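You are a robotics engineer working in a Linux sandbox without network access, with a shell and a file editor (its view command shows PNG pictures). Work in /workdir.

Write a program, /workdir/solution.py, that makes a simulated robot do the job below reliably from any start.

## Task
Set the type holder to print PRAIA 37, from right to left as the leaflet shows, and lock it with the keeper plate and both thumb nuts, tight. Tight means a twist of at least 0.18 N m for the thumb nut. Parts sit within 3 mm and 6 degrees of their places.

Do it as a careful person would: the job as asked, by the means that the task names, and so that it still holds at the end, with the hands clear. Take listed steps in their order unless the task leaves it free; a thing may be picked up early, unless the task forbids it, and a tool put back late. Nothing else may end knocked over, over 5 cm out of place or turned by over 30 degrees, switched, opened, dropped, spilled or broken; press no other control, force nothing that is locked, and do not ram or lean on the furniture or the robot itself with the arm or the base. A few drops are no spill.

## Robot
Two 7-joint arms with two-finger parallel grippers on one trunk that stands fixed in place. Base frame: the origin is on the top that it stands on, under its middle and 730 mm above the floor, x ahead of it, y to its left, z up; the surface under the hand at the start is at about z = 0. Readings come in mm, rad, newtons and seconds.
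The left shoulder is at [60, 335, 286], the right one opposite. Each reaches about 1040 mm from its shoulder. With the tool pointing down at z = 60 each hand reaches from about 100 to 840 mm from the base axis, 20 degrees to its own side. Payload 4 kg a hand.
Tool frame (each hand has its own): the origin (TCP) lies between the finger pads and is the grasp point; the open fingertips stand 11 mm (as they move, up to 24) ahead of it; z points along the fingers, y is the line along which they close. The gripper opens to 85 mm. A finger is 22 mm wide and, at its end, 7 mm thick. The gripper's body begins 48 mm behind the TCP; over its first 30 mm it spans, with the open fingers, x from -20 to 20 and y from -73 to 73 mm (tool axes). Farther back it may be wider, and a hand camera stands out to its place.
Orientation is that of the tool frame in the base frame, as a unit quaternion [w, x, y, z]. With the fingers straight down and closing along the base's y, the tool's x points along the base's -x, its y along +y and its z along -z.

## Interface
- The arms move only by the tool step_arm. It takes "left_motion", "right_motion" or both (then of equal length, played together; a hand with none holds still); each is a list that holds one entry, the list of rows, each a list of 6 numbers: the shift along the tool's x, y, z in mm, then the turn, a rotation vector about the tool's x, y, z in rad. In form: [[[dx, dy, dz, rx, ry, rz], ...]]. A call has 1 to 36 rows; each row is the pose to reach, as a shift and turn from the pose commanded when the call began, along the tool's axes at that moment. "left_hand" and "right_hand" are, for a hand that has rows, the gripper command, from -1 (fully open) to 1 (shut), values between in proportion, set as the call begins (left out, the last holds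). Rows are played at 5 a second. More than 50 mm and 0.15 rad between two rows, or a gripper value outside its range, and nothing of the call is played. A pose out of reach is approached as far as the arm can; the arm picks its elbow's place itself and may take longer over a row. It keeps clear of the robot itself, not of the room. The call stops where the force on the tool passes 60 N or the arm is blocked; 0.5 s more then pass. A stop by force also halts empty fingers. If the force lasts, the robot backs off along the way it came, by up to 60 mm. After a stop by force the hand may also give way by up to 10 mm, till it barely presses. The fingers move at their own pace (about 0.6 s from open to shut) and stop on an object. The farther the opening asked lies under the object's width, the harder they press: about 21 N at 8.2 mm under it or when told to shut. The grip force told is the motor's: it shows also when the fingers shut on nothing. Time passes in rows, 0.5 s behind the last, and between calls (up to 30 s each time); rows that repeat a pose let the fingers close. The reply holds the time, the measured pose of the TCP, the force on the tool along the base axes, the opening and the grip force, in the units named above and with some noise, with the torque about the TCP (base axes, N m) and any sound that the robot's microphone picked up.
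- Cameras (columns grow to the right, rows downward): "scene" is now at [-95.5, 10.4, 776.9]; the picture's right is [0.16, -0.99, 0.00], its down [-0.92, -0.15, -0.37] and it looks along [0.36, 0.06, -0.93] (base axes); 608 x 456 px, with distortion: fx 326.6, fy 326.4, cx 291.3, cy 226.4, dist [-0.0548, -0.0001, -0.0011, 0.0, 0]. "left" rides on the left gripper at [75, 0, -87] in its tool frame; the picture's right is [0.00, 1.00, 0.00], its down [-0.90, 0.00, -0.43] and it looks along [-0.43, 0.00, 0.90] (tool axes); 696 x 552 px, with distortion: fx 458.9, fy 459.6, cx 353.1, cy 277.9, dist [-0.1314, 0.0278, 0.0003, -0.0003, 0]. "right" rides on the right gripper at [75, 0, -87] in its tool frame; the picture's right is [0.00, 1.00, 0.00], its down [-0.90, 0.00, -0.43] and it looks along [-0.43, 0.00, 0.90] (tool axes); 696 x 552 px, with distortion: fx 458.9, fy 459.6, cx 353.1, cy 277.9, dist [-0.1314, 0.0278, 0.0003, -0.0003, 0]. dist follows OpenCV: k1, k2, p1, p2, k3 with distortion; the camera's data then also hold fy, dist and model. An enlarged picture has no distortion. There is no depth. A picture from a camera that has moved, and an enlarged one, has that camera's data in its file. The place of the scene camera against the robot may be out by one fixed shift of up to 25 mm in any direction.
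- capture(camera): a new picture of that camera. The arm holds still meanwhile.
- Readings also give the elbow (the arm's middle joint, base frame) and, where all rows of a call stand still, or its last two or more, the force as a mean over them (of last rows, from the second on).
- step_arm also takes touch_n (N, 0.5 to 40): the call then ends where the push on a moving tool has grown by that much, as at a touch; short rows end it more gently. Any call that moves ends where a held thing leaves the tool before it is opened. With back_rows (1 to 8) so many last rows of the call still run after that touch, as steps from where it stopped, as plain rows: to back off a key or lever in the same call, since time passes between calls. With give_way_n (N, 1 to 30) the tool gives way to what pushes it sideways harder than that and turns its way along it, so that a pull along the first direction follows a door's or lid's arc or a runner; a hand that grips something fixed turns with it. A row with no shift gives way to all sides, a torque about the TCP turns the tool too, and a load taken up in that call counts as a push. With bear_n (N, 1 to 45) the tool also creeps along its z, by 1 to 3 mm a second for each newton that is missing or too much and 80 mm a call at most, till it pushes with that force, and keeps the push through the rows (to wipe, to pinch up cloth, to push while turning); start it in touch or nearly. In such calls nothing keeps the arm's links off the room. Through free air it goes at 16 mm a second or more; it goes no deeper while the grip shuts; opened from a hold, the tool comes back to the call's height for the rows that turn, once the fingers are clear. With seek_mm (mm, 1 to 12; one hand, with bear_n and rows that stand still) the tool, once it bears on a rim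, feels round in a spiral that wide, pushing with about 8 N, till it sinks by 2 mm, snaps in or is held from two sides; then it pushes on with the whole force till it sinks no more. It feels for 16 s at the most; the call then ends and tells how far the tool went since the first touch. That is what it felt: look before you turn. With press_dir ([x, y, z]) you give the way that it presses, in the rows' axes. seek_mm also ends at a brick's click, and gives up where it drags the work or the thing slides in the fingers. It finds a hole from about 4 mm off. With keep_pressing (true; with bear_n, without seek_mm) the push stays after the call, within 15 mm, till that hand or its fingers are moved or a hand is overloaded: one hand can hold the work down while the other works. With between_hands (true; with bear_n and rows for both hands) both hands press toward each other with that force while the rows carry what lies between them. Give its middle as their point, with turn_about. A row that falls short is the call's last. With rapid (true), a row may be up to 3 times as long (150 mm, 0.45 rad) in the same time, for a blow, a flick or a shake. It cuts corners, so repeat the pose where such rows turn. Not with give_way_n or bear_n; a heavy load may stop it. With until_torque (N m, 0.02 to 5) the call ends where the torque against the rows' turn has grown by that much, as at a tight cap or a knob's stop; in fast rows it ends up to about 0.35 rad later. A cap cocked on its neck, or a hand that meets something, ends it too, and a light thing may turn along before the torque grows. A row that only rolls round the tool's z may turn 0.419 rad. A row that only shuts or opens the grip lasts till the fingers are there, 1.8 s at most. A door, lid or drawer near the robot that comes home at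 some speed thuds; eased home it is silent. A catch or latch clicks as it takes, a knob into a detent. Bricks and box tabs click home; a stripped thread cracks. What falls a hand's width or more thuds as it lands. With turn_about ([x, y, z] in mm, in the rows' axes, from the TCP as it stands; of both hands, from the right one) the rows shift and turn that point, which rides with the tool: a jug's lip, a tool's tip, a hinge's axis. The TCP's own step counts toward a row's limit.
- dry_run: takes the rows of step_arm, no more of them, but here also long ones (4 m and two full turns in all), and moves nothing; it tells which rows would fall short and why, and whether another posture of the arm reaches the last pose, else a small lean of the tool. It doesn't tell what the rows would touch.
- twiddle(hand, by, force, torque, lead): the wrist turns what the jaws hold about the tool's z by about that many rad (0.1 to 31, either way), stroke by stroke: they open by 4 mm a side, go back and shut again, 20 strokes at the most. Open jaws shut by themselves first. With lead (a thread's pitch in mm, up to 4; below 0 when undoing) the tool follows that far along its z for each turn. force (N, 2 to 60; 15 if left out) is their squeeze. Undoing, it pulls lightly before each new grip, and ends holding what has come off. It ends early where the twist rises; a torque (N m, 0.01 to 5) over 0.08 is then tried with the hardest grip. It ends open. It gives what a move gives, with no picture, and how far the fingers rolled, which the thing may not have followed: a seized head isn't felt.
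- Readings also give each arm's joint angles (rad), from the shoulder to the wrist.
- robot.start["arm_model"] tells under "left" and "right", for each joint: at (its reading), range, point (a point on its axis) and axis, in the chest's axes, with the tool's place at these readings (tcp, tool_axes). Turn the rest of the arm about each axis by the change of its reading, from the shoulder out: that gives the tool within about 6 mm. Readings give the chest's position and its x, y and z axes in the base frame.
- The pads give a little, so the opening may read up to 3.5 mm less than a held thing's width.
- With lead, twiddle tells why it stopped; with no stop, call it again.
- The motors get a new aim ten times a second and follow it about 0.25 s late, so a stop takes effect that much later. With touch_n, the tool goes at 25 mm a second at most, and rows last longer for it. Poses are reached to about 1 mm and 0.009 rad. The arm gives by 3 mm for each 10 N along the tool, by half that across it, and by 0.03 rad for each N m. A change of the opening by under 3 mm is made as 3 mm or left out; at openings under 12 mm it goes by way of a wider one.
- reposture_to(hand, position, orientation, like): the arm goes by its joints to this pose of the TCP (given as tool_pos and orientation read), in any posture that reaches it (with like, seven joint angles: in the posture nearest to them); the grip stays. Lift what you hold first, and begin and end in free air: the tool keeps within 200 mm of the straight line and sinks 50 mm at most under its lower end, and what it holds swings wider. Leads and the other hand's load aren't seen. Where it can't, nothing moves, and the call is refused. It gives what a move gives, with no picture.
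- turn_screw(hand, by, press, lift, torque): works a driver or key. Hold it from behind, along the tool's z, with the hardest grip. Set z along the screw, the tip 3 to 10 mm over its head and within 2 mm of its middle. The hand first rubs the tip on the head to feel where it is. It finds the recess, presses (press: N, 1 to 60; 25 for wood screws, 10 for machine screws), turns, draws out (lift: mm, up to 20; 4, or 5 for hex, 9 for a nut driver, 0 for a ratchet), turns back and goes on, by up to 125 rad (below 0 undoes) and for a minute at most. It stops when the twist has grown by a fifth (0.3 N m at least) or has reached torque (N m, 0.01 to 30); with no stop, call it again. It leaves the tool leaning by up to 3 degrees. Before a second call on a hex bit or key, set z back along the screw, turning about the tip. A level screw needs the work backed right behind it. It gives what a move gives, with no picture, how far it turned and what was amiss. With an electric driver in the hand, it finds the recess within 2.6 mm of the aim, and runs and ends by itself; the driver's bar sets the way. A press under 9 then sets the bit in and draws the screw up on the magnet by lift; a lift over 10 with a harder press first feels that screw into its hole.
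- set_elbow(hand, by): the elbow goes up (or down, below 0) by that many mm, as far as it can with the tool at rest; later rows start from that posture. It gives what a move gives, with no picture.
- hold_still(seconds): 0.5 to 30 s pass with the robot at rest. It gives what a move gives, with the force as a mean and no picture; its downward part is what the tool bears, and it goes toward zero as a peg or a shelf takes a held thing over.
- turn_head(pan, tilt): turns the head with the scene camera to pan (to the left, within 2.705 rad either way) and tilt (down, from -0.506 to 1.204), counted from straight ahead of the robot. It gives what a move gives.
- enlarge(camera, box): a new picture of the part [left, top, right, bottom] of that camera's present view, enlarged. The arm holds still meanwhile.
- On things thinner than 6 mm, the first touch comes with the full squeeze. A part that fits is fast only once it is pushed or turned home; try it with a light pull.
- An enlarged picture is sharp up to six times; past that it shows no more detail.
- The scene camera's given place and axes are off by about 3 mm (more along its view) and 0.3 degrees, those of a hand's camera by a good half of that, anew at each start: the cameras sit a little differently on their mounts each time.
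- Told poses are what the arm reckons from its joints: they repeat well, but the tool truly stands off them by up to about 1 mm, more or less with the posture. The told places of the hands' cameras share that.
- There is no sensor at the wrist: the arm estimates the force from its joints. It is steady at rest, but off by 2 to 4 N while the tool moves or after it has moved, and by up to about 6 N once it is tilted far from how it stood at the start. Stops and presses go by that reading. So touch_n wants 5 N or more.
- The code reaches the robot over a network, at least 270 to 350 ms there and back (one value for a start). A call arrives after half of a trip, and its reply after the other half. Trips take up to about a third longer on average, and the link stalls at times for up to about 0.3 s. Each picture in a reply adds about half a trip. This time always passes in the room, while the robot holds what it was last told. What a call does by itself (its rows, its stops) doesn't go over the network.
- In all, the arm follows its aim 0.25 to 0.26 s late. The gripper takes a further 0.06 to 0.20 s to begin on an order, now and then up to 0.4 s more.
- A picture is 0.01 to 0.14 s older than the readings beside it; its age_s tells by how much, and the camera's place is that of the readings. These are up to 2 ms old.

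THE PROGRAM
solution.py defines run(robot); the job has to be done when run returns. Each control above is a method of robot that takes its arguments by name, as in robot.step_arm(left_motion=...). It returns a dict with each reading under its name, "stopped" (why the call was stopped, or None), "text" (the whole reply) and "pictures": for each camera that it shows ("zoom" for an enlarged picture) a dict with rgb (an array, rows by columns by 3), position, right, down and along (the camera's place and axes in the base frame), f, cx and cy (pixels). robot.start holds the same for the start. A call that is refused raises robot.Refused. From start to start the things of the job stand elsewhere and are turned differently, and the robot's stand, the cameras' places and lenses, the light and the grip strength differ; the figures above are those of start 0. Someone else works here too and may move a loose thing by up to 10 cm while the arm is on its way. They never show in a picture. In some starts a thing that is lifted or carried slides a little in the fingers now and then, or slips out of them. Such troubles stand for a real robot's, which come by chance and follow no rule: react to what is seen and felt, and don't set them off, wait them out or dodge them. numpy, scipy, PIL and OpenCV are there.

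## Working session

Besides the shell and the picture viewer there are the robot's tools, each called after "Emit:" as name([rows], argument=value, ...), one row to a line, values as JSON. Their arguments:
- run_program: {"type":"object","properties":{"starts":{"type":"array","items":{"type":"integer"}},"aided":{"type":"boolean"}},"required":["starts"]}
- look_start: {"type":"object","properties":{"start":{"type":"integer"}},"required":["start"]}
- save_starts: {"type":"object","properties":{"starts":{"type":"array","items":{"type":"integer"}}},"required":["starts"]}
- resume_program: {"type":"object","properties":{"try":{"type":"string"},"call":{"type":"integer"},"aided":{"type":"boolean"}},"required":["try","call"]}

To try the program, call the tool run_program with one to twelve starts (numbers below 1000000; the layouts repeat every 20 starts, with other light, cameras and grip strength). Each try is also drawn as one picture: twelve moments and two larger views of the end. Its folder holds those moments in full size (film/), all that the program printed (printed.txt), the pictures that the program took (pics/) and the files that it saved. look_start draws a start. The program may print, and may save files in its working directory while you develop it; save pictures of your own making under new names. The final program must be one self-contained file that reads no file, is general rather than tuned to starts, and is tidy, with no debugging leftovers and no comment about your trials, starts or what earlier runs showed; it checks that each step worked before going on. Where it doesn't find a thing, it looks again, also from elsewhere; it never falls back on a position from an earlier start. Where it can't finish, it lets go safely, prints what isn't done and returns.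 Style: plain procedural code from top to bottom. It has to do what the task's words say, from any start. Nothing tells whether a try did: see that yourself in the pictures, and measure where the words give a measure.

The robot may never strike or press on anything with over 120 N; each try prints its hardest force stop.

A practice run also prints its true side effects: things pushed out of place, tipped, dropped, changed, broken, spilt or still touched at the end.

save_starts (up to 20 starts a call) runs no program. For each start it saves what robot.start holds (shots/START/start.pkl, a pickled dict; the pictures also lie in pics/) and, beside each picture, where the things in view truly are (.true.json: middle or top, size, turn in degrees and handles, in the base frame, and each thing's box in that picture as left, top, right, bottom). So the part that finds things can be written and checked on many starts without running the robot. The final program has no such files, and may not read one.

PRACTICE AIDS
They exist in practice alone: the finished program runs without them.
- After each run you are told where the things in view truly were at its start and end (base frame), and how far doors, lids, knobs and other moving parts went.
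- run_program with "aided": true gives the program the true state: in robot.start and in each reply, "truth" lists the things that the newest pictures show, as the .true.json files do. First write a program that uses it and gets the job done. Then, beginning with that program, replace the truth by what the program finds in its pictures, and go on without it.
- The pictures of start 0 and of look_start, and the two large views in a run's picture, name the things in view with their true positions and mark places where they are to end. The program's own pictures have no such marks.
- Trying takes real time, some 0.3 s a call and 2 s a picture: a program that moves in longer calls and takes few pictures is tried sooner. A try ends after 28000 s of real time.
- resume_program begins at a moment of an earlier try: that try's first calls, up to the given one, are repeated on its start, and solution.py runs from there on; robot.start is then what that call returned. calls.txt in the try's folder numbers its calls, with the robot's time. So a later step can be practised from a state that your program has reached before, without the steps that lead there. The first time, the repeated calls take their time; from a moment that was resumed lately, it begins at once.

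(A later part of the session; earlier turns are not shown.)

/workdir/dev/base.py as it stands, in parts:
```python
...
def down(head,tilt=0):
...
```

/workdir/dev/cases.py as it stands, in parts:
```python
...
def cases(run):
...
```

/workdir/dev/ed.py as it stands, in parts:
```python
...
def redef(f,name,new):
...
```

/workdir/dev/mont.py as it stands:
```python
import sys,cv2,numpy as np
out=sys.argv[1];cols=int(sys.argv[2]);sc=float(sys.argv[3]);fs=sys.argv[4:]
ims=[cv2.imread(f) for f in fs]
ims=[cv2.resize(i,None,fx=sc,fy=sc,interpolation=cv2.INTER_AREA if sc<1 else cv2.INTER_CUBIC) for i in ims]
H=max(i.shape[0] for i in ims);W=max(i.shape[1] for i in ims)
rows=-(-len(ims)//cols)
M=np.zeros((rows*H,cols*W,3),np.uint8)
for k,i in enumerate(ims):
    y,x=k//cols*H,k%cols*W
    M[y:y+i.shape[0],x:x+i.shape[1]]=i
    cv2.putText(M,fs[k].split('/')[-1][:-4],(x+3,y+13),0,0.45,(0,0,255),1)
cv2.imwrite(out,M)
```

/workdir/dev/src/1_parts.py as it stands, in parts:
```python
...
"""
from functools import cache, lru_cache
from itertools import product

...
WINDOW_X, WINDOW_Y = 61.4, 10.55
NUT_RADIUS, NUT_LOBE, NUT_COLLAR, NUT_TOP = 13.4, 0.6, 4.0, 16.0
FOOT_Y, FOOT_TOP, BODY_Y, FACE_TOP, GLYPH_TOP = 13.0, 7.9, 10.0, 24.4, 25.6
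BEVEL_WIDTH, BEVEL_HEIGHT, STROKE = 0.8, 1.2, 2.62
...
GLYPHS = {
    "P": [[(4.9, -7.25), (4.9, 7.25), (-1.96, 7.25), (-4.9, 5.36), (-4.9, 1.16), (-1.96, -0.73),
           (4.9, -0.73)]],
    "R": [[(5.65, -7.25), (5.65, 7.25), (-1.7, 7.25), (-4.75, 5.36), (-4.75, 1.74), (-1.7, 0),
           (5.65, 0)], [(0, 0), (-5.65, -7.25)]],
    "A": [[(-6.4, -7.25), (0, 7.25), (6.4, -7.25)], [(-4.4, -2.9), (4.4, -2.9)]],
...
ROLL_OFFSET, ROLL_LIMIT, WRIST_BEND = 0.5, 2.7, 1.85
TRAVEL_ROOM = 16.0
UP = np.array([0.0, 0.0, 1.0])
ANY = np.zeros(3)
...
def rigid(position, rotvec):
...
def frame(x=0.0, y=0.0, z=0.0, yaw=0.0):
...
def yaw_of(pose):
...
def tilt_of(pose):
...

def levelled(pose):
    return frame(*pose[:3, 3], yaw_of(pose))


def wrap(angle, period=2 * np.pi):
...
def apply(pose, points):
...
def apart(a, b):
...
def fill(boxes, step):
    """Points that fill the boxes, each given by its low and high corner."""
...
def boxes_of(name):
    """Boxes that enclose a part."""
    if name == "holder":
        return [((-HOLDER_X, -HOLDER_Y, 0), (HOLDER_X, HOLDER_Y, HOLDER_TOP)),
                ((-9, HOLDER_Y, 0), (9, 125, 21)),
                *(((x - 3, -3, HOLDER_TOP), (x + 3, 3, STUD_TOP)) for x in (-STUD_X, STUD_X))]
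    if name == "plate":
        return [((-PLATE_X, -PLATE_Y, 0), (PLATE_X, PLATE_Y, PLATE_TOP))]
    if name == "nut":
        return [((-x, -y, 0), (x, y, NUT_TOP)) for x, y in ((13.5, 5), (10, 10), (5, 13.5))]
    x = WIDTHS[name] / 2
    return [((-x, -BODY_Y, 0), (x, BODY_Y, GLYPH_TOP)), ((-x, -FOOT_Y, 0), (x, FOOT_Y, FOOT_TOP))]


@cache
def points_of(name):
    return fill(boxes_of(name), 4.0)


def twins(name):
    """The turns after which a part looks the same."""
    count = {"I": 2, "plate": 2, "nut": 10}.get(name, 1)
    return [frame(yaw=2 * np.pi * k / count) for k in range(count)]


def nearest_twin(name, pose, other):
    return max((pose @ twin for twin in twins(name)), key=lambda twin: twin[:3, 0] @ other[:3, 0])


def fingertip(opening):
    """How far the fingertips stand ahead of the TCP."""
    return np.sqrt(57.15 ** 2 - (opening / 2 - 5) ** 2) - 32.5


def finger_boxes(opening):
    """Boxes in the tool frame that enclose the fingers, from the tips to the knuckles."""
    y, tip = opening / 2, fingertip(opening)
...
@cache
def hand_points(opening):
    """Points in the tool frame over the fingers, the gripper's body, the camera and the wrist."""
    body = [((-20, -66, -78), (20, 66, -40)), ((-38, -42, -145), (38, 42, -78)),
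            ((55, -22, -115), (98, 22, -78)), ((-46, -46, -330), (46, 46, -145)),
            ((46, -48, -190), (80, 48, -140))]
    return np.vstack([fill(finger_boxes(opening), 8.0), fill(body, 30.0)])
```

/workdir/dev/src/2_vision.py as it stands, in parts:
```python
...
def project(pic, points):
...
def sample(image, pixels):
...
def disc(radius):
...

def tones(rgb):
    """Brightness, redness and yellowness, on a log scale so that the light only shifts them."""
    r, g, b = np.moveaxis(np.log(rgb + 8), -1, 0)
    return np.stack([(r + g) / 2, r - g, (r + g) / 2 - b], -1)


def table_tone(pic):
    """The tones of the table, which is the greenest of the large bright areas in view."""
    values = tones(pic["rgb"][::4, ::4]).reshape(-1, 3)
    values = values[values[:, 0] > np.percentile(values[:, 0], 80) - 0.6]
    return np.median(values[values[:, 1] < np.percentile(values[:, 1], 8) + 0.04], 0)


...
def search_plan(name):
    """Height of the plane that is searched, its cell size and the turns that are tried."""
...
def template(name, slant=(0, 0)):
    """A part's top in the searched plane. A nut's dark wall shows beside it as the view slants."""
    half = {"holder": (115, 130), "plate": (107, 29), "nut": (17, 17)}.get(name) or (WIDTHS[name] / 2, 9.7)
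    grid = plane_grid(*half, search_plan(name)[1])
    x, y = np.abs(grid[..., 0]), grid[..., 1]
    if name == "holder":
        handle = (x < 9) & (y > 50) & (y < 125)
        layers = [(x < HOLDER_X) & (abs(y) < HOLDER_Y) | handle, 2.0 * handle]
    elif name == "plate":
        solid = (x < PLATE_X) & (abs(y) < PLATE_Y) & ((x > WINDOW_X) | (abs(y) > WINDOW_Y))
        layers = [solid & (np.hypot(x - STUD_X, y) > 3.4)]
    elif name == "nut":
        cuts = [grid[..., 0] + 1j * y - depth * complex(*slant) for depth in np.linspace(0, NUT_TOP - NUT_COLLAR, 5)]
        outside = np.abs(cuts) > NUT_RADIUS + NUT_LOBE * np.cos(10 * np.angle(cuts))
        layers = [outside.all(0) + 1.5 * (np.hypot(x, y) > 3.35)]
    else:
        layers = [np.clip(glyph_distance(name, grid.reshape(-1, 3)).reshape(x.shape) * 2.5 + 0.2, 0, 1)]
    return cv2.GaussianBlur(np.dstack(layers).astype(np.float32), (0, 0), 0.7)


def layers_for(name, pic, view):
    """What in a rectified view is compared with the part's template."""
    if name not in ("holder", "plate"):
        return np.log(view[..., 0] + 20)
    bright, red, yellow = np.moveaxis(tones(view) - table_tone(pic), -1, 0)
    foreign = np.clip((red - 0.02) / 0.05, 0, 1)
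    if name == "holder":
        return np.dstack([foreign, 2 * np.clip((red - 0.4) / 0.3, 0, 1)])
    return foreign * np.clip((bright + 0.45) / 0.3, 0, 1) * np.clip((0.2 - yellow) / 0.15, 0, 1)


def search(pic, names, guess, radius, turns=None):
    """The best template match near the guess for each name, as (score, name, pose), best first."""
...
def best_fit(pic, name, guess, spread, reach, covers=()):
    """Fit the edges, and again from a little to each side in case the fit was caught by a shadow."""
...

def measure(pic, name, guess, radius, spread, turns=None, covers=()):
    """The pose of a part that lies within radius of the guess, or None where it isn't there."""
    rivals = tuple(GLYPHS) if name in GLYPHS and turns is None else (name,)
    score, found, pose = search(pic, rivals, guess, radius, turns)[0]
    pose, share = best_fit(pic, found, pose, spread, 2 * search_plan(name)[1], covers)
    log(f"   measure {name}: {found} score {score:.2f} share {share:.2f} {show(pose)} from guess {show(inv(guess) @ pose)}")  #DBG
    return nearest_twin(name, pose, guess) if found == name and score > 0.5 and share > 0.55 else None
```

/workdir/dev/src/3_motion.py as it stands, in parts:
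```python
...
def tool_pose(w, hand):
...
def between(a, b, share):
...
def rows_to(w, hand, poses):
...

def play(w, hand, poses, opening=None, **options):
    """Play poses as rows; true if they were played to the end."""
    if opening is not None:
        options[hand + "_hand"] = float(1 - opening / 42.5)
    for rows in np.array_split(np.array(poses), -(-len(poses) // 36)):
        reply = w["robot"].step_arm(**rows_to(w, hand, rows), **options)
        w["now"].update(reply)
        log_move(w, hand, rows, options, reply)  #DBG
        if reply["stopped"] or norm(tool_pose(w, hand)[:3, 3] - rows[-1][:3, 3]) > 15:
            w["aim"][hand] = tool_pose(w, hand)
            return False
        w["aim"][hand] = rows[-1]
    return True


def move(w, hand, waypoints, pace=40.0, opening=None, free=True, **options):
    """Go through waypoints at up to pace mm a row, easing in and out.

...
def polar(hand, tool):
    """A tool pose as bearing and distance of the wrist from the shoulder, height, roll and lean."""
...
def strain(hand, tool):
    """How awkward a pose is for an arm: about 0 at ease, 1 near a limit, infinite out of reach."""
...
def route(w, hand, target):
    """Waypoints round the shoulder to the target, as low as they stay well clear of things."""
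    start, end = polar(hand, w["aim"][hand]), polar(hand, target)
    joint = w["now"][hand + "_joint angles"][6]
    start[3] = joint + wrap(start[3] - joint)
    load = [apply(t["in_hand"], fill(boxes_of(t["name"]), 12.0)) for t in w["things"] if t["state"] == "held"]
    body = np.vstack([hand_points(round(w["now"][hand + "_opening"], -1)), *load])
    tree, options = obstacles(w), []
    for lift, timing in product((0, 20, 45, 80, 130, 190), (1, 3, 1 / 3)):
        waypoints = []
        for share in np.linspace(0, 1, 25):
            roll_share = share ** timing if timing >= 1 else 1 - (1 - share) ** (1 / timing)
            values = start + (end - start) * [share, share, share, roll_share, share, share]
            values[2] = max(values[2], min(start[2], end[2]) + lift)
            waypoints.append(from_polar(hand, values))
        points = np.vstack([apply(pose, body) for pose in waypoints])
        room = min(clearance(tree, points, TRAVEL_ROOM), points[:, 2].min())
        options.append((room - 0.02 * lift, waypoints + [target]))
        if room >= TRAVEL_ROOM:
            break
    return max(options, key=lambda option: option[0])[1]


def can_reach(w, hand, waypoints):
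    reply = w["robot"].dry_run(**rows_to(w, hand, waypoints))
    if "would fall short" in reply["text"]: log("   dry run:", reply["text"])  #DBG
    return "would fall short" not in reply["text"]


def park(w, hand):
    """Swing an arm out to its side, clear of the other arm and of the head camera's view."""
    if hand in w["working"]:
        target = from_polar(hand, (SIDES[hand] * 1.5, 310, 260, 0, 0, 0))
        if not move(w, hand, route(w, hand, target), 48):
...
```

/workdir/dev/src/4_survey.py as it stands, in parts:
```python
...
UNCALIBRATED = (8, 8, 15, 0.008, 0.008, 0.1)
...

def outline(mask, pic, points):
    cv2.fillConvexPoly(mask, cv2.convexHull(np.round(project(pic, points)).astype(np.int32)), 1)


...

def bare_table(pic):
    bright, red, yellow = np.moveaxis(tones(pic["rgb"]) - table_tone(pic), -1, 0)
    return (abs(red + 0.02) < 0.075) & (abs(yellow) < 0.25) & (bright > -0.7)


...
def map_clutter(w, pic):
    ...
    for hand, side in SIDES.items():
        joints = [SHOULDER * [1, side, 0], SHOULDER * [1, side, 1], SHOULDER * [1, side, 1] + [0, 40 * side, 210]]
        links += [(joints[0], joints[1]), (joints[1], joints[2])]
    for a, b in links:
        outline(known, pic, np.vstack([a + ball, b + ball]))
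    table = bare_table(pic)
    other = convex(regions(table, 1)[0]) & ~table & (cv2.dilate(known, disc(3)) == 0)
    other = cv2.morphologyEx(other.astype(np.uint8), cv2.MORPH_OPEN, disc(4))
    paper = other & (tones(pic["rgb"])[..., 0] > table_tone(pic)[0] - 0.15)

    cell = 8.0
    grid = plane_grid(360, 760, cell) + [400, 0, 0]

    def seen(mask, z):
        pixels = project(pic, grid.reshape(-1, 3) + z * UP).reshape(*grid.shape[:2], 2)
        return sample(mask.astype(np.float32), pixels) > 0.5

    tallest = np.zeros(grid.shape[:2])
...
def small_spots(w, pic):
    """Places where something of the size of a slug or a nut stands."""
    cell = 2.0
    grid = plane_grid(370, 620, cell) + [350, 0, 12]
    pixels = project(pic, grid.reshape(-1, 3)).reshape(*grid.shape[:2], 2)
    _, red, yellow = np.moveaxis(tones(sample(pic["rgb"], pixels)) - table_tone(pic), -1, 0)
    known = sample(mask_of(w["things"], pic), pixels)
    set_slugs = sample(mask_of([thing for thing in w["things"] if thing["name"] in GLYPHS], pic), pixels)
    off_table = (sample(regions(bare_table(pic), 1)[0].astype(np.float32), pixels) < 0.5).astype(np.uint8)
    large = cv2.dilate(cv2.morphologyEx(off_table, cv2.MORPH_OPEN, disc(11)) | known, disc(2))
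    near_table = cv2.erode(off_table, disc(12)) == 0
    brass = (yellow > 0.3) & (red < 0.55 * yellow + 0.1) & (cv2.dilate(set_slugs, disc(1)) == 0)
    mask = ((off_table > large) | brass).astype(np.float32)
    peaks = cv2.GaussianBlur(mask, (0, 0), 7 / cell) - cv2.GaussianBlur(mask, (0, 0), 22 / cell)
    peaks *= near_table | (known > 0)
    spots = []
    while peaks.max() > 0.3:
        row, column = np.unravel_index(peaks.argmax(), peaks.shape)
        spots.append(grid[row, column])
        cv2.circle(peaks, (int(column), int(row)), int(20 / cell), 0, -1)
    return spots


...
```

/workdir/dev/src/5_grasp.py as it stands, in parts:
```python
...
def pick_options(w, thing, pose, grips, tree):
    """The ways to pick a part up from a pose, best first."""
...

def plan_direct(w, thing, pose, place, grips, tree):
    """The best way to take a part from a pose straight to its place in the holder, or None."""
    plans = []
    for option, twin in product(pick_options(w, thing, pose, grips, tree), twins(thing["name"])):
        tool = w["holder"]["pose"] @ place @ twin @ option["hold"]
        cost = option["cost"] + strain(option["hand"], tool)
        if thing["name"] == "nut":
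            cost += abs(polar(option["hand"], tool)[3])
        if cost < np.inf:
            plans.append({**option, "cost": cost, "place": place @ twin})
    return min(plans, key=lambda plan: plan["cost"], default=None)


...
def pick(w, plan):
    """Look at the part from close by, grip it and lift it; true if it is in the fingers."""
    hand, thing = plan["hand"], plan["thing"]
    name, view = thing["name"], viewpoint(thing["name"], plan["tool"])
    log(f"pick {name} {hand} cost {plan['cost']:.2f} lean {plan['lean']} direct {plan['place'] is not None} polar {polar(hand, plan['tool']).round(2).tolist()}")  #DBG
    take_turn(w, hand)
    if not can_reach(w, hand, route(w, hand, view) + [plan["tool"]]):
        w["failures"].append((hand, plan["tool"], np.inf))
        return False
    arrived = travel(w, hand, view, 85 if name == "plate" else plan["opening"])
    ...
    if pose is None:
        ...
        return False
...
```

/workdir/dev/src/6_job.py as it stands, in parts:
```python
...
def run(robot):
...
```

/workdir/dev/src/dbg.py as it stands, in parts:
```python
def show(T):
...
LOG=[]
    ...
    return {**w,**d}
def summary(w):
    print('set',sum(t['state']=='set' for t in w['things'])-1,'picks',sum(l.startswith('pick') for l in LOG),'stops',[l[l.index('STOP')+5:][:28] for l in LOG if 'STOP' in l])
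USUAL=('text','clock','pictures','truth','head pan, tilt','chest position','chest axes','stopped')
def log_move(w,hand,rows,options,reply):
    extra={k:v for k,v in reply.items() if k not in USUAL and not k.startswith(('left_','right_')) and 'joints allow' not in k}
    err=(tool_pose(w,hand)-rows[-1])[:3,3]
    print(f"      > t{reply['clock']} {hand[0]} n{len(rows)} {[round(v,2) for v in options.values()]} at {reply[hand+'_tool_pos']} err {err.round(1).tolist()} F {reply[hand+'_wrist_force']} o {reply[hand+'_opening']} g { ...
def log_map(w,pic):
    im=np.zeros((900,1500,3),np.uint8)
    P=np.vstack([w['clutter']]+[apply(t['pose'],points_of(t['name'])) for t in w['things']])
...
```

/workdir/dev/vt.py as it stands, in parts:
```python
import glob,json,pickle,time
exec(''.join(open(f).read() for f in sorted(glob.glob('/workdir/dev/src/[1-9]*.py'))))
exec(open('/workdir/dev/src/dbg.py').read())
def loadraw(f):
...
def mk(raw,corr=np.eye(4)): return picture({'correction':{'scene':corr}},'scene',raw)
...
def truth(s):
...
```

View /workdir/runs/014_start3/film.png

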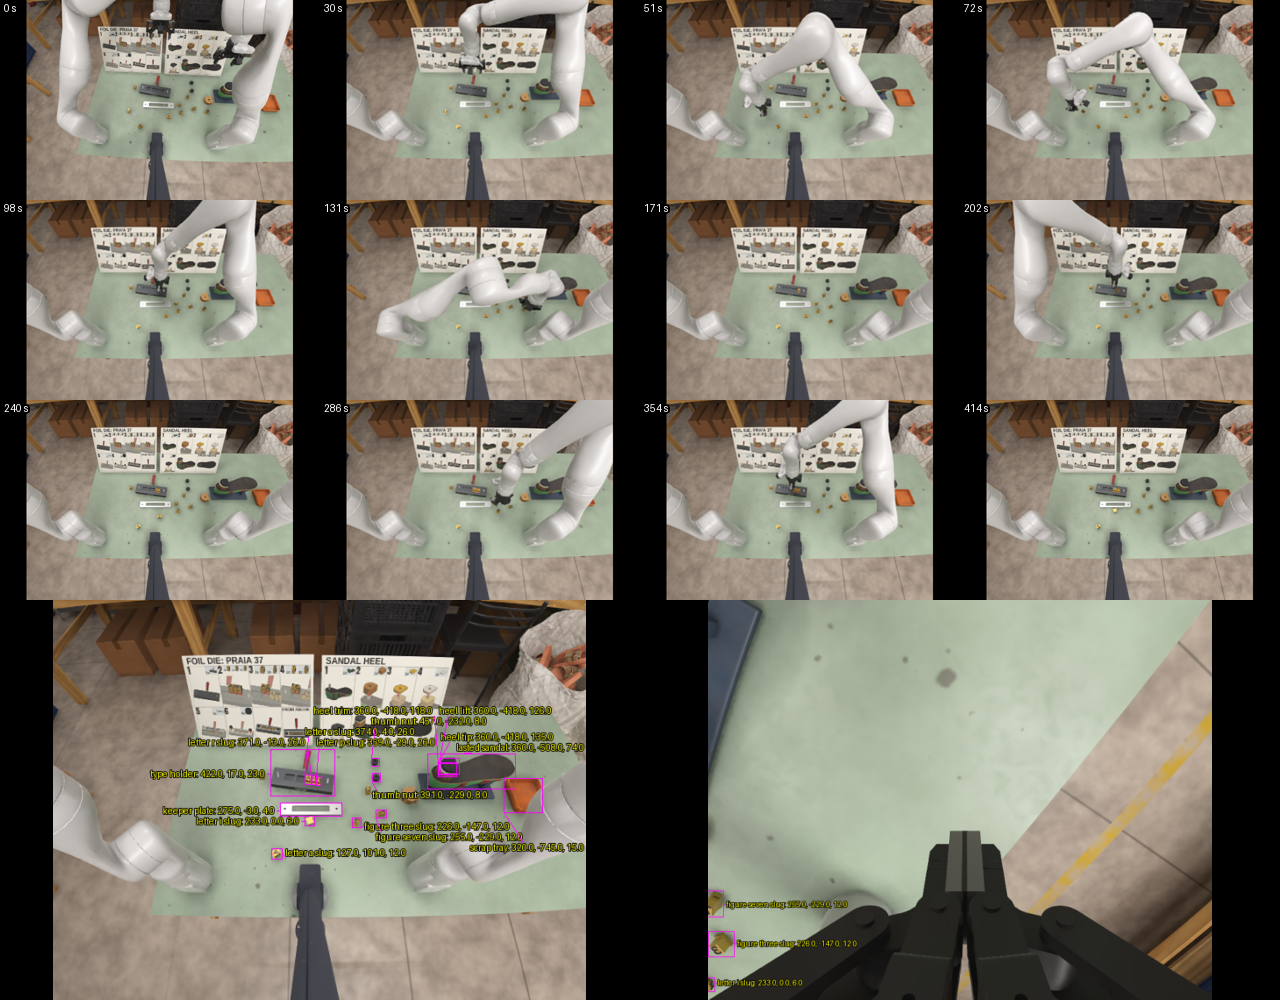

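```bash
cd /workdir/dev; cat > /tmp/e1.py <<'E'
import sys; sys.path.insert(0,'/workdir/dev'); from ed import *
redef('dbg','log_move','''
def log_move(w,hand,rows,options,reply):
    err=(tool_pose(w,hand)-rows[-1])[:3,3]
    st=reply['stopped']
    log(f"      > t{reply['clock']} {hand[0]} n{len(rows)} {[round(v,2) for v in options.values()]} at {reply[hand+'_tool_pos']} err {err.round(1).tolist()} F {reply[hand+'_wrist_force']} o {reply[hand+'_opening']} g {reply[hand+'_gripper_force']} j7 {reply[hand+'_joint angles'][6]}", ('STOP '+st.split('): ')[-1][:70]) if st else '')
''') if False else None
s=open('/workdir/dev/src/dbg.py').read()
a=s.index('USUAL='); b=s.index('def log_map')
s=s[:a]+'''def log_move(w,hand,rows,options,reply):
    err=(tool_pose(w,hand)-rows[-1])[:3,3]
    st=reply['stopped']
    log(f"      > t{reply['clock']} {hand[0]} n{len(rows)} {[round(v,2) for v in options.values()]} at {reply[hand+'_tool_pos']} err {err.round(1).tolist()} F {reply[hand+'_wrist_force']} o {reply[hand+'_opening']} g {reply[hand+'_gripper_force']} j7 {reply[hand+'_joint angles'][6]}", ('STOP '+st.split('): ')[-1][:60]) if st else '')
'''+s[b:]
a=s.index('def summary'); b=s.index('def log_move')
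s=s[:a]+'''def summary(w):
    print('set',sum(t['state']=='set' for t in w['things'])-1,'picks',sum(l.startswith('pick') for l in LOG),'lost',LOG.count('LOST'),'touch',sum('changed by as much' in l for l in LOG))
'''+s[b:]
open('/workdir/dev/src/dbg.py','w').write(s)

sub('2_','''    foreign = np.clip((red - 0.02) / 0.05, 0, 1)
''','''    foreign = np.clip((0.75 * red - 0.5 * yellow - 0.03) / 0.06, 0, 1)
''')
redef('2_','measure','''
def measure(pic, name, guess, radius, spread, turns=None, covers=()):
    """The pose of a part that lies within radius of the guess, or None where it isn't there."""
    rivals = tuple(GLYPHS) if name in GLYPHS and turns is None else (name,)
    score, found, match = search(pic, rivals, guess, radius, turns)[0]
    fits = [best_fit(pic, name, start, spread, 2 * search_plan(name)[1], covers) for start in (match, guess)]
    pose, share = max(fits, key=lambda fit: fit[1])
    log(f"   measure {name}: {found} score {score:.2f} share {share:.2f} {show(pose)} from guess {show(inv(guess) @ pose)}")  #DBG
    return nearest_twin(name, pose, guess) if found == name and share > 0.6 else None
''')
redef('5_','plan_direct','''
def plan_direct(w, thing, pose, step, tree):
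    """The best way to take a part from a pose straight to its place in the holder, or None."""
    plans = []
    for option in pick_options(w, thing, pose, step["grips"], tree):
        place = step["place"] @ inv(option["twin"])
        tool = w["holder"]["pose"] @ place @ option["hold"]
        cost = option["cost"] + strain(option["hand"], tool)
        if thing["name"] == "nut":
            cost += abs(polar(option["hand"], tool)[3])
        if cost < np.inf:
            plans.append({**option, "cost": cost, "place": place})
    return min(plans, key=lambda plan: plan["cost"], default=None)
''') if False else None
redef('3_','play','''
def play(w, hand, poses, opening=None, **options):
    """Play poses as rows and keep track of the commanded pose; true if they were played to the end."""
    if opening is not None:
        options[hand + "_hand"] = float(1 - opening / 42.5)
    for rows in np.array_split(np.array(poses), -(-len(poses) // 36)):
        w["now"].update(w["robot"].step_arm(**rows_to(w, hand, rows), **options))
        log_move(w, hand, rows, options, w["now"])  #DBG
        tool, stopped = tool_pose(w, hand), w["now"]["stopped"]
        if stopped or norm((tool - rows[-1])[:3, 3]) > 15:
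            line = [between(a, b, k / 10) for a, b in zip([w["aim"][hand], *rows], rows) for k in range(11)]
            on_line = min(line, key=lambda pose: norm((pose - tool)[:3, 3]))
            w["aim"][hand] = on_line if "on the row's line" in str(stopped) else tool
            return False
        w["aim"][hand] = rows[-1]
    return True
''')
E
python3 /tmp/e1.py
cat > t9.py <<'E'
exec(open('/workdir/dev/vt.py').read())
def log(*a): LOG.append(' '.join(map(str,a)))
for s in range(1,9):
  T=dict(truth(s))
  for f in sorted(glob.glob(f'/workdir/runs/014_start{s}/pics/*_scene.png'))[1:3]:
    pic=mk(loadraw(f[:-4])); o=[]
    for n,g,r in (('holder',frame(320),330),('plate',frame(280),420)):
        sc,_,p=search(pic,(n,),g,r)[0]
        p2,sh=best_fit(pic,n,p,UNCALIBRATED,2*search_plan(n)[1])
        o.append(f"{n} {sc:.2f} {sh:.2f} d {apart(p,T[n]):.0f} {np.degrees(wrap(yaw_of(p)-yaw_of(T[n]))):.0f}")
    print(s,f[-13:],*o)
E
python3 t9.py; grep -n "measure plate\|measure holder" /workdir/runs/014_start[238]/log.txt | cut -c1-150
```

```text
1 006_scene.png holder 0.90 0.93 d 18 -1 plate 0.96 1.00 d 13 0
1 200_scene.png holder 0.74 0.73 d 18 -1 plate 0.96 1.00 d 13 0
2 005_scene.png holder 0.95 0.92 d 3 1 plate 0.96 1.00 d 3 -179
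2 246_scene.png holder 0.85 0.82 d 5 1 plate 0.75 0.87 d 252 -89
3 005_scene.png holder 0.84 0.94 d 4 0 plate 0.93 1.00 d 3 0
3 114_scene.png holder 0.81 0.93 d 4 0 plate 0.93 1.00 d 3 0
4 005_scene.png holder 0.81 0.97 d 25 0 plate 0.91 1.00 d 21 0
5 006_scene.png holder 0.94 0.93 d 18 0 plate 0.95 1.00 d 15 0
6 006_scene.png holder 0.91 0.96 d 3 0 plate 0.91 1.00 d 3 -179
7 005_scene.png holder 0.83 0.93 d 11 0 plate 0.95 1.00 d 10 -1
8 005_scene.png holder 0.80 0.95 d 16 -1 plate 0.93 1.00 d 15 0
8 023_scene.png holder 0.80 0.95 d 16 -1 plate 0.93 1.00 d 15 0
/workdir/runs/014_start2/log.txt:2:   measure holder: holder score 0.85 share 0.98 [320.51 -43.97 15.59 | 0.1 -0.2 4.94] from guess [-6.59 -1.28 15.59
/workdir/runs/014_start2/log.txt:3:   measure plate: plate score 0.94 share 1.00 [119.72 -161.58 -0.90 | -0.0 0.1 -86.86] from guess [-160.28 -161.58 
/workdir/runs/014_start2/log.txt:15:   measure holder: holder score 0.85 share 1.00 [326.18 -47.61 0.10 | -0.0 0.1 5.06] from guess [5.33 -4.11 0.10 |
/workdir/runs/014_start2/log.txt:16:   measure holder: holder score 0.71 share 0.98 [327.63 -45.97 -0.25 | 0.1 -0.1 5.07] from guess [6.92 -2.61 -0.25
/workdir/runs/014_start2/log.txt:17:   measure holder: holder score 0.85 share 1.00 [328.52 -48.33 -0.30 | -0.0 -0.1 5.08] from guess [7.60 -5.03 -0.3
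/workdir/runs/014_start2/log.txt:56:   measure holder: holder score 0.89 share 0.87 [326.56 -45.72 4.88 | 0.1 0.4 5.13] from guess [-0.63 1.71 4.88 | 
/workdir/runs/014_start2/log.txt:57:   measure holder: holder score 0.87 share 0.97 [326.19 -48.69 4.28 | -0.2 0.1 5.19] from guess [-1.27 -1.22 4.28 
/workdir/runs/014_start2/log.txt:58:   measure holder: holder score 0.87 share 0.91 [328.92 -48.50 3.89 | 0.1 -0.2 5.11] from guess [1.47 -1.27 3.89 |
/workdir/runs/014_start2/log.txt:116:   measure plate: plate score 0.91 share 1.00 [125.87 -165.78 0.09 | -0.0 -0.1 -86.62] from guess [0.65 -0.80 0.0
/workdir/runs/014_start2/log.txt:123:   measure plate: plate score 0.59 share 0.14 [326.24 -43.89 21.86 | -0.0 0.0 -0.14] from guess [-0.57 3.96 0.01 
/workdir/runs/014_start2/log.txt:126:   measure holder: holder score 0.92 share 0.68 [321.29 -46.14 10.70 | -0.1 1.2 4.78] from guess [-3.54 1.47 10.7
/workdir/runs/014_start2/log.txt:127:   measure plate: plate score 0.82 share 0.87 [331.93 -47.61 3.41 | -0.0 -0.4 4.89] from guess [51.93 -47.61 3.41
/workdir/runs/014_start3/log.txt:2:   measure holder: holder score 0.80 share 1.00 [368.36 18.99 14.01 | 0.1 -0.0 -98.97] from guess [3.67 -10.20 14.0
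/workdir/runs/014_start3/log.txt:3:   measure plate: plate score 0.89 share 1.00 [267.43 -6.74 -0.18 | 0.0 0.0 -90.02] from guess [-12.57 -6.74 -0.18 
/workdir/runs/014_start3/log.txt:15:   measure holder: holder score 0.91 share 0.93 [375.64 24.37 -0.09 | -0.1 0.2 -99.03] from guess [-6.45 6.35 -0.0
/workdir/runs/014_start3/log.txt:16:   measure holder: holder score 0.83 share 0.97 [377.97 24.80 0.21 | -0.0 0.1 -98.98] from guess [-7.23 8.58 0.21 
/workdir/runs/014_start3/log.txt:17:   measure holder: holder score 0.66 share 0.99 [377.95 22.63 0.13 | -0.1 -0.1 -98.98] from guess [-5.09 8.90 0.13
/workdir/runs/014_start3/log.txt:38:   measure holder: holder score 0.92 share 0.92 [377.50 24.36 -1.60 | -0.0 0.1 -98.73] from guess [-0.72 0.11 -1.6
/workdir/runs/014_start3/log.txt:39:   measure holder: holder score 0.70 share 0.93 [376.50 23.97 -1.40 | -0.1 0.1 -98.80] from guess [-0.18 -0.81 -1.
/workdir/runs/014_start3/log.txt:40:   measure holder: holder score 0.73 share 0.99 [377.12 23.54 -1.52 | 0.0 -0.0 -98.74] from guess [0.15 -0.13 -1.5
/workdir/runs/014_start3/log.txt:57:   measure holder: holder score 0.81 share 0.98 [377.02 23.77 0.24 | 0.1 -0.1 -99.00] from guess [0.10 -2.40 0.24 
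/workdir/runs/014_start3/log.txt:58:   measure plate: plate score 0.89 share 1.00 [276.10 -1.94 -0.23 | 0.0 0.0 -89.97] from guess [-3.90 -1.94 -0.23 
/workdir/runs/014_start3/log.txt:85:   measure holder: holder score 0.81 share 0.98 [377.02 23.78 0.00 | 0.1 -0.0 -98.98] from guess [0.09 0.10 0.00 |
/workdir/runs/014_start3/log.txt:86:   measure plate: plate score 0.89 share 1.00 [276.11 -1.97 -0.26 | 0.0 0.0 -89.97] from guess [-3.89 -1.97 -0.26 
/workdir/runs/014_start3/log.txt:151:   measure holder: holder score 0.81 share 0.96 [377.07 23.77 -0.09 | 0.1 -0.0 -98.98] from guess [0.10 -2.35 -0.
/workdir/runs/014_start3/log.txt:152:   measure plate: plate score 0.88 share 1.00 [276.11 -1.99 -0.19 | 0.0 0.0 -89.98] from guess [-3.89 -1.99 -0.19
/workdir/runs/014_start8/log.txt:2:   measure holder: holder score 0.57 share 1.00 [391.55 -42.61 15.30 | -0.1 -0.1 90.87] from guess [-0.11 8.45 15.3
/workdir/runs/014_start8/log.txt:3:   measure plate: plate score 0.53 share 1.00 [214.13 -76.32 -0.37 | -0.0 0.0 -88.48] from guess [-65.87 -76.32 -0.
/workdir/runs/014_start8/log.txt:15:   measure holder: holder score 0.49 share 0.96 [387.78 -55.28 -1.67 | 0.1 -0.1 90.97] from guess [-12.61 3.96 -1.
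/workdir/runs/014_start8/log.txt:17:   measure holder: holder score 0.56 share 1.00 [391.53 -42.62 -0.01 | -0.0 -0.1 90.87] from guess [-0.12 -1.53 -0
/workdir/runs/014_start8/log.txt:18:   measure plate: plate score 0.52 share 1.00 [214.13 -76.34 -0.34 | -0.0 0.0 -88.49] from guess [-65.87 -76.34 -0
/workdir/runs/014_start8/log.txt:30:   measure holder: holder score 0.48 share 0.98 [388.00 -55.73 -1.84 | 0.1 -0.1 90.97] from guess [-13.05 3.73 -1.
/workdir/runs/014_start8/log.txt:32:   measure holder: holder score 0.56 share 1.00 [391.53 -42.62 -0.00 | -0.0 -0.1 90.87] from guess [-0.12 -1.53 -0
/workdir/runs/014_start8/log.txt:33:   measure plate: plate score 0.51 share 1.00 [214.15 -76.32 -0.36 | -0.0 0.0 -88.50] from guess [-65.85 -76.32 -0
/workdir/runs/014_start8/log.txt:45:   measure holder: holder score 0.48 share 0.97 [387.97 -55.76 -1.78 | 0.1 -0.1 90.95] from guess [-13.08 3.76 -1.
/workdir/runs/014_start8/log.txt:47:   measure holder: holder score 0.56 share 1.00 [391.53 -42.62 0.01 | -0.0 -0.1 90.87] from guess [-0.12 -1.53 0.0
/workdir/runs/014_start8/log.txt:48:   measure plate: plate score 0.51 share 1.00 [214.14 -76.35 -0.36 | -0.0 0.0 -88.49] from guess [-65.86 -76.35 -0
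/workdir/runs/014_start8/log.txt:60:   measure holder: holder score 0.48 share 0.97 [387.81 -55.50 -1.71 | 0.1 -0.1 90.98] from guess [-12.82 3.91 -1.
/workdir/runs/014_start8/log.txt:62:   measure holder: holder score 0.56 share 1.00 [391.54 -42.62 -0.01 | -0.1 -0.1 90.87] from guess [-0.12 -1.54 -0
/workdir/runs/014_start8/log.txt:63:   measure plate: plate score 0.51 share 1.00 [214.14 -76.33 -0.35 | -0.0 0.0 -88.49] from guess [-65.86 -76.33 -0
/workdir/runs/014_start8/log.txt:75:   measure holder: holder score 0.48 share 0.96 [387.87 -55.62 -1.52 | 0.1 -0.1 90.96] from guess [-12.94 3.87 -1.
/workdir/runs/014_start8/log.txt:77:   measure holder: holder score 0.56 share 1.00 [391.52 -42.62 0.03 | -0.0 -0.1 90.87] from guess [-0.12 -1.52 0.0
/workdir/runs/014_start8/log.txt:78:   measure plate: plate score 0.51 share 1.00 [214.14 -76.32 -0.34 | -0.0 0.0 -88.49] from guess [-65.86 -76.32 -0
/workdir/runs/014_start8/log.txt:90:   measure holder: holder score 0.48 share 0.97 [387.99 -55.73 -1.59 | 0.0 -0.1 90.99] from guess [-13.05 3.72 -1.
/workdir/runs/014_start8/log.txt:92:   measure holder: holder score 0.56 share 1.00 [391.54 -42.62 -0.04 | -0.1 -0.1 90.87] from guess [-0.12 -1.54 -0
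/workdir/runs/014_start8/log.txt:93:   measure plate: plate score 0.51 share 1.00 [214.15 -76.35 -0.36 | -0.0 0.0 -88.49] from guess [-65.85 -76.35 -0
/workdir/runs/014_start8/log.txt:105:   measure holder: holder score 0.48 share 0.98 [387.95 -55.62 -1.57 | 0.1 -0.1 90.96] from guess [-12.94 3.79 -1
/workdir/runs/014_start8/log.txt:107:   measure holder: holder score 0.56 share 1.00 [391.52 -42.62 0.02 | -0.0 -0.1 90.88] from guess [-0.12 -1.52 0.
/workdir/runs/014_start8/log.txt:108:   measure plate: plate score 0.51 share 1.00 [214.14 -76.33 -0.36 | -0.0 0.0 -88.49] from guess [-65.86 -76.33 -
/workdir/runs/014_start8/log.txt:120:   measure holder: holder score 0.48 share 0.96 [387.84 -55.69 -1.40 | 0.0 -0.1 90.95] from guess [-13.01 3.88 -1
/workdir/runs/014_start8/log.txt:122:   measure holder: holder score 0.56 share 1.00 [391.53 -42.62 -0.00 | -0.0 -0.1 90.87] from guess [-0.12 -1.53 -
/workdir/runs/014_start8/log.txt:123:   measure plate: plate score 0.52 share 1.00 [214.13 -76.33 -0.35 | -0.0 0.0 -88.50] from guess [-65.87 -76.33 -
/workdir/runs/014_start8/log.txt:135:   measure holder: holder score 0.48 share 0.96 [387.96 -55.36 -1.72 | 0.0 -0.1 90.97] from guess [-12.69 3.76 -1
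/workdir/runs/014_start8/log.txt:137:   measure holder: holder score 0.56 share 1.00 [391.54 -42.62 -0.01 | -0.1 -0.1 90.87] from guess [-0.12 -1.54 -
/workdir/runs/014_start8/log.txt:138:   measure plate: plate score 0.51 share 1.00 [214.14 -76.32 -0.34 | -0.0 0.0 -88.47] from guess [-65.86 -76.32 -
/workdir/runs/014_start8/log.txt:150:   measure holder: holder score 0.48 share 0.97 [388.03 -55.53 -1.64 | -0.0 -0.1 90.97] from guess [-12.86 3.70 -
/workdir/runs/014_start8/log.txt:152:   measure holder: holder score 0.56 share 1.00 [391.54 -42.62 -0.00 | -0.0 -0.1 90.87] from guess [-0.12 -1.54 -
/workdir/runs/014_start8/log.txt:153:   measure plate: plate score 0.52 share 1.00 [214.14 -76.32 -0.33 | -0.0 0.0 -88.48] from guess [-65.86 -76.32 -
/workdir/runs/014_start8/log.txt:165:   measure holder: holder score 0.49 share 0.94 [387.84 -55.59 -1.51 | 0.0 -0.1 90.97] from guess [-12.91 3.90 -1
/workdir/runs/014_start8/log.txt:167:   measure holder: holder score 0.56 share 1.00 [391.52 -42.62 0.03 | -0.0 -0.1 90.87] from guess [-0.12 -1.52 0.
/workdir/runs/014_start8/log.txt:168:   measure plate: plate score 0.52 share 1.00 [214.14 -76.34 -0.36 | -0.0 0.0 -88.49] from guess [-65.86 -76.34 -
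/workdir/runs/014_start8/log.txt:180:   measure holder: holder score 0.48 share 0.97 [387.98 -55.56 -1.51 | 0.1 -0.1 90.96] from guess [-12.89 3.73 -1
```

```bash
cd /workdir; grep -B2 "left the tool" runs/014_start*/printed.txt | cut -c1-120; grep -n "measure nut" runs/014_start1/log.txt | head -2 | cut -c1-120; python3 - <<'E'
exec(open('/workdir/dev/vt.py').read()); exec(open('/workdir/dev/cases.py').read())
fs=[c['f']+'.png' for s in (1,6) for c in cases(f'014_start{s}') if c['name']=='nut'][:3]
import subprocess
subprocess.run(['python3','/workdir/dev/mont.py','/workdir/dev/a.png','3','0.55',*fs,'/workdir/runs/014_start3/pics/271_right.png','/workdir/runs/014_start3/pics/238_right.png',sorted(glob.glob('/workdir/runs/014_start7/pics/*t.png'))[-1]])
E
```

```text
runs/014_start1/printed.txt-      > t288.2 l n2 [1.0] at [205.8, -260.5, 35.0] err [-0.1, -0.1, 0.0] F [0.7, 1.1, 0.9] o
runs/014_start1/printed.txt-      > t290.1 l n5 [] at [205.8, -259.9, 65.4] err [-0.1, 0.5, 0.4] F [0.3, 0.0, -0.4] o 14
runs/014_start1/printed.txt:      > t295.0 l n18 [] at [175.9, -248.0, 74.9] err [0.1, -0.1, 0.4] F [1.7, -0.9, 0.7] o 0
--
runs/014_start3/printed.txt-      > t158.4 l n2 [1.0] at [144.5, -224.1, 35.3] err [0.3, -0.2, 0.4] F [-1.1, 1.8, -1.2] 
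runs/014_start3/printed.txt-      > t160.1 l n4 [] at [144.9, -224.3, 65.4] err [0.7, -0.4, 0.5] F [0.2, 1.3, -4.1] o 16
runs/014_start3/printed.txt:      > t161.5 l n3 [] at [175.5, -208.1, 75.1] err [-0.8, 0.2, 0.3] F [-2.3, 0.6, -1.1] o 0
--
runs/014_start3/printed.txt-      > t226.8 l n2 [1.0] at [198.0, -69.9, 35.6] err [0.1, -0.1, -0.0] F [-0.7, 0.9, -1.2] 
runs/014_start3/printed.txt-      > t228.4 l n4 [] at [198.2, -69.7, 65.9] err [0.3, 0.1, 0.3] F [-0.7, 2.7, -2.7] o 20.
runs/014_start3/printed.txt:      > t230.1 l n16 [] at [220.4, -66.5, 111.8] err [-152.7, -64.3, 20.5] F [-1.6, 1.3, -1.
--
runs/014_start3/printed.txt-      > t392.9 r n2 [1.0] at [154.6, -65.8, 35.6] err [0.5, 0.2, 0.1] F [2.9, 1.0, -0.1] o 2
runs/014_start3/printed.txt-      > t394.7 r n4 [] at [153.9, -66.5, 66.1] err [-0.2, -0.5, 0.6] F [1.0, 0.1, -3.1] o 20
runs/014_start3/printed.txt:      > t397.0 r n12 [] at [293.2, 23.5, 82.9] err [-87.7, -24.6, -8.4] F [1.4, 1.4, -3.5] o
136:   measure nut: nut score 0.94 share 0.97 [354.57 -148.08 -0.31 | -0.1 -0.0 -9.77] from guess [0.32 0.14 -0.31 | -0.
138:   measure nut: nut score 0.60 share 0.82 [376.48 -73.16 54.05 | -0.1 -0.1 -16.64] from guess [-0.24 0.03 0.15 | 0.2
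```

View /workdir/dev/a.png

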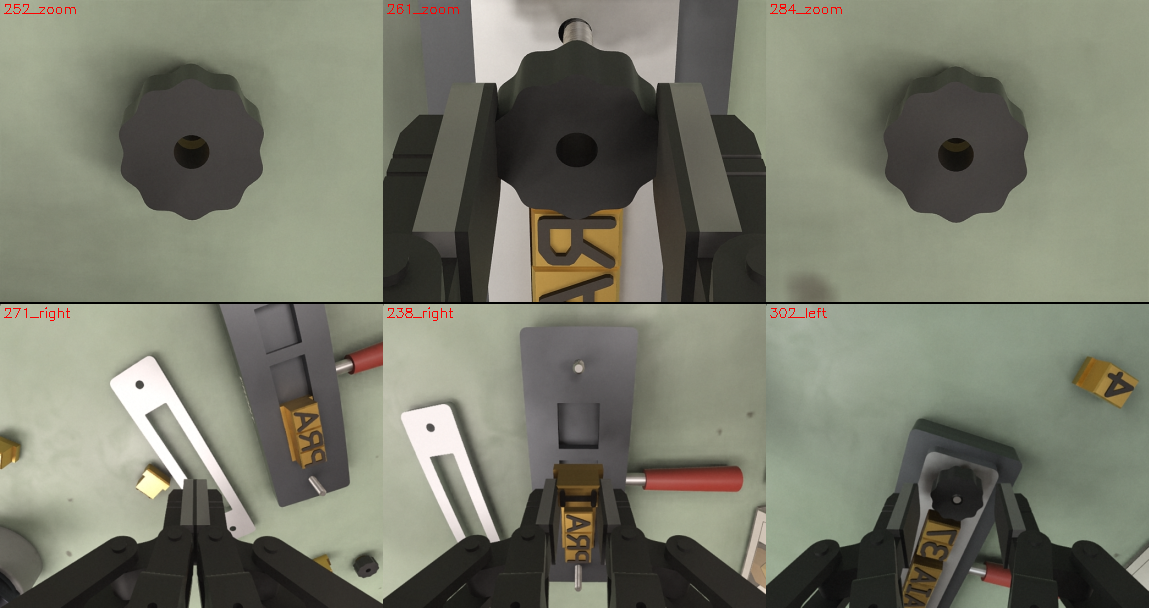

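```bash
cd /workdir/dev; cp -r src src_v1; cat > /tmp/e2.py <<'E'
import sys; sys.path.insert(0,'/workdir/dev'); from ed import *
# ---- parts
sub('1_','''from functools import cache, lru_cache
''','''from collections import Counter
from functools import cache, lru_cache
''')
sub('1_','''NUT_RADIUS, NUT_LOBE, NUT_COLLAR, NUT_TOP = 13.4, 0.6, 4.0, 16.0
''','''NUT_RADIUS, NUT_LOBE, NUT_TOP = 13.4, 0.6, 16.0
COLLAR_RADIUS, COLLAR_TOP = 7.0, 4.0
''')
sub('1_','''        return [((-x, -y, 0), (x, y, NUT_TOP)) for x, y in ((13.5, 5), (10, 10), (5, 13.5))]
''','''        return [*(((-x, -y, COLLAR_TOP), (x, y, NUT_TOP)) for x, y in ((13.4, 5), (10.5, 10.5), (5, 13.4))),
                ((-COLLAR_RADIUS, -COLLAR_RADIUS, 0), (COLLAR_RADIUS, COLLAR_RADIUS, COLLAR_TOP))]
''')
redef('1_','points_of','''
def points_of(name):
    return fill(boxes_of(name), POINT_SPACING)


def middle_of(name):
    return frame(z=boxes_of(name)[0][1][2] / 2)


def stances(name):
    """The ways in which a part rests on the table: upright, on a side or an end, upside down."""
    if name == "plate":
        return [frame()]
    end = np.pi / 2 + (np.arctan2(FOOT_Y - BODY_Y, FACE_TOP - FOOT_TOP) if name in GLYPHS else 0)
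    turns = (ANY, (0, np.pi / 2, 0), (0, -np.pi / 2, 0), (end, 0, 0), (-end, 0, 0), (0, np.pi, 0))
    return [rigid(-apply(rigid(ANY, turn), points_of(name))[:, 2].min() * UP, turn) for turn in turns]


def stands_on_table(pose):
    return tilt_of(pose) < 0.2 and pose[2, 3] < 4
''')
sub('1_','''TRAVEL_ROOM = 16.0
''','''HEAD_POSES = ((0.0, 1.1), (0.15, 1.2), (-0.15, 1.0))  # pan, tilt
TRAVEL_ROOM, POINT_SPACING, ATTEMPTS = 16.0, 2.0, 24
''')
sub('1_','''def levelled(pose):''','''def lean_of(tool):
    return np.pi - tilt_of(tool)


def levelled(pose):''')
redef('1_','hand_points','''
def finger_points(opening):
    boxes = finger_boxes(opening)
    return np.vstack([fill(boxes[::3], 4.0), fill(boxes, 8.0)])


@cache
def wrist_points():
    """Points in the tool frame over the gripper's body, the camera and the wrist."""
    return fill([((-20, -66, -78), (20, 66, -40)), ((-38, -42, -145), (38, 42, -78)),
                 ((55, -22, -115), (98, 22, -78)), ((-46, -46, -330), (46, 46, -145)),
                 ((46, -48, -190), (80, 48, -140))], 25.0)
''')
import glob
for p in glob.glob('/workdir/dev/src/[2-9]*.py'):
    s=open(p).read().replace('NUT_COLLAR','COLLAR_TOP'); open(p,'w').write(s)

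# ---- vision
redef('2_','tones','''
def tones(rgb):
    """Brightness, pinkness and yellowness, on a log scale so that the light only shifts them."""
    r, g, b = np.moveaxis(np.log(rgb + 8), -1, 0)
    return np.stack([(r + g) / 2, (r + b) / 2 - g, (r + g) / 2 - b], -1)
''')
redef('2_','table_tone','''
def against_table(pic, rgb):
    """Tones relative to those of the table, which is the greenest of the large bright areas in view."""
    values = tones(pic["rgb"][::4, ::4]).reshape(-1, 3)
    values = values[values[:, 0] > np.percentile(values[:, 0], 80) - 0.6]
    table = np.median(values[values[:, 1] < np.percentile(values[:, 1], 12) + 0.04], 0)
    return np.moveaxis(tones(rgb) - table, -1, 0)


def bare_table(pic):
    bright, pink, yellow = against_table(pic, pic["rgb"])
    return (abs(pink + 0.02) < 0.075) & (abs(yellow) < 0.25) & (bright > -0.7)


def brass(pic):
    bright, pink, yellow = against_table(pic, pic["rgb"])
    return (yellow > np.where(bright > 0.15, 0.08, 0.3)) & (pink < 0.06)
''')
sub('2_','''    bright, red, yellow = np.moveaxis(tones(view) - table_tone(pic), -1, 0)
    foreign = np.clip((0.75 * red - 0.5 * yellow - 0.03) / 0.06, 0, 1)
    if name == "holder":
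        return np.dstack([foreign, 2 * np.clip((red - 0.4) / 0.3, 0, 1)])
''','''    bright, pink, yellow = against_table(pic, view)
    foreign = np.clip((pink - 0.03) / 0.06, 0, 1)
    if name == "holder":
        return np.dstack([foreign, 2 * np.clip((pink + yellow / 2 - 0.3) / 0.22, 0, 1)])
''')

# ---- motion
sub('3_','''    body = np.vstack([hand_points(round(w["now"][hand + "_opening"], -1)), *load])
''','''    body = np.vstack([fill(finger_boxes(w["now"][hand + "_opening"]), 12.0), wrist_points(), *load])
''')
redef('3_','can_reach','''
def can_reach(w, hand, waypoints):
    try:
        reply = w["robot"].dry_run(**rows_to(w, hand, waypoints))
    except w["robot"].Refused as refusal:
        log("   dry run refused:", refusal)  #DBG
        return False
    if "would fall short" in reply["text"]: log("   dry run:", reply["text"][:300])  #DBG
    return "would fall short" not in reply["text"]
''')

# ---- survey
redef('4_','bare_table','')
sub('4_','''def outline(mask, pic, points):
    cv2.fillConvexPoly(mask, cv2.convexHull(np.round(project(pic, points)).astype(np.int32)), 1)
''','''def outline(mask, pic, points, value=1):
    cv2.fillConvexPoly(mask, cv2.convexHull(np.round(project(pic, points)).astype(np.int32)), value)
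''')
sub('4_','''    paper = other & (tones(pic["rgb"])[..., 0] > table_tone(pic)[0] - 0.15)
''','''    paper = other & (against_table(pic, pic["rgb"])[0] > -0.15)
''')
sub('4_','''    _, red, yellow = np.moveaxis(tones(sample(pic["rgb"], pixels)) - table_tone(pic), -1, 0)
''','')
sub('4_','''    brass = (yellow > 0.3) & (red < 0.55 * yellow + 0.1) & (cv2.dilate(set_slugs, disc(1)) == 0)
    mask = ((off_table > large) | brass).astype(np.float32)
''','''    loose_brass = (sample(brass(pic).astype(np.float32), pixels) > 0.5) > cv2.dilate(set_slugs, disc(1))
    mask = ((off_table > large) | loose_brass).astype(np.float32)
''')
E
python3 /tmp/e2.py; cat t4.py; python3 t4.py 2>&1 | tail -24; python3 t9.py
```

```text
exec(open('/workdir/dev/vt.py').read())
import sys
# spots recall on saved shots
for s in range(20):
    pic=mk(loadraw(f'/workdir/shots/{s}/pics/000_scene'))
    tr=truth(s)
    H=[T for n,T in tr if n=='holder']
    g=search(pic,('holder',),frame(320),330)[0][2]
    p=search(pic,('plate',),frame(280),420)[0][2]
    w={'things':[{'name':'holder','pose':g},{'name':'plate','pose':p}]}
    sp=np.array(small_spots(w,pic))
    miss=[(n,T[:2,3].round().tolist()) for n,T in tr if n not in('holder','plate') and norm(sp[:,:2]-T[:2,3],axis=1).min()>32]
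    print(s,len(sp),len(tr)-2,miss)
0 22 9 []
1 20 9 []
2 26 9 []
3 23 9 []
4 21 9 []
5 24 9 []
6 27 11 []
7 22 9 []
8 23 9 []
9 21 10 []
10 20 10 []
11 24 10 []
12 21 10 []
13 27 9 []
14 27 9 []
15 16 9 []
16 22 9 []
17 24 11 []
18 20 11 []
19 21 9 []
1 006_scene.png holder 0.90 0.93 d 18 -1 plate 0.96 1.00 d 13 0
1 200_scene.png holder 0.74 0.73 d 18 -1 plate 0.96 1.00 d 13 0
2 005_scene.png holder 0.95 0.92 d 3 1 plate 0.96 1.00 d 3 -179
2 246_scene.png holder 0.85 0.82 d 5 1 plate 0.75 0.87 d 252 -89
3 005_scene.png holder 0.84 0.94 d 4 0 plate 0.93 1.00 d 3 0
3 114_scene.png holder 0.81 0.93 d 4 0 plate 0.93 1.00 d 3 0
4 005_scene.png holder 0.81 0.97 d 25 0 plate 0.91 1.00 d 21 0
5 006_scene.png holder 0.94 0.93 d 18 0 plate 0.95 1.00 d 15 0
6 006_scene.png holder 0.91 0.96 d 3 0 plate 0.91 1.00 d 3 -179
7 005_scene.png holder 0.83 0.93 d 11 0 plate 0.95 1.00 d 10 -1
8 005_scene.png holder 0.80 0.95 d 16 -1 plate 0.93 1.00 d 15 0
8 023_scene.png holder 0.80 0.95 d 16 -1 plate 0.93 1.00 d 15 0
```

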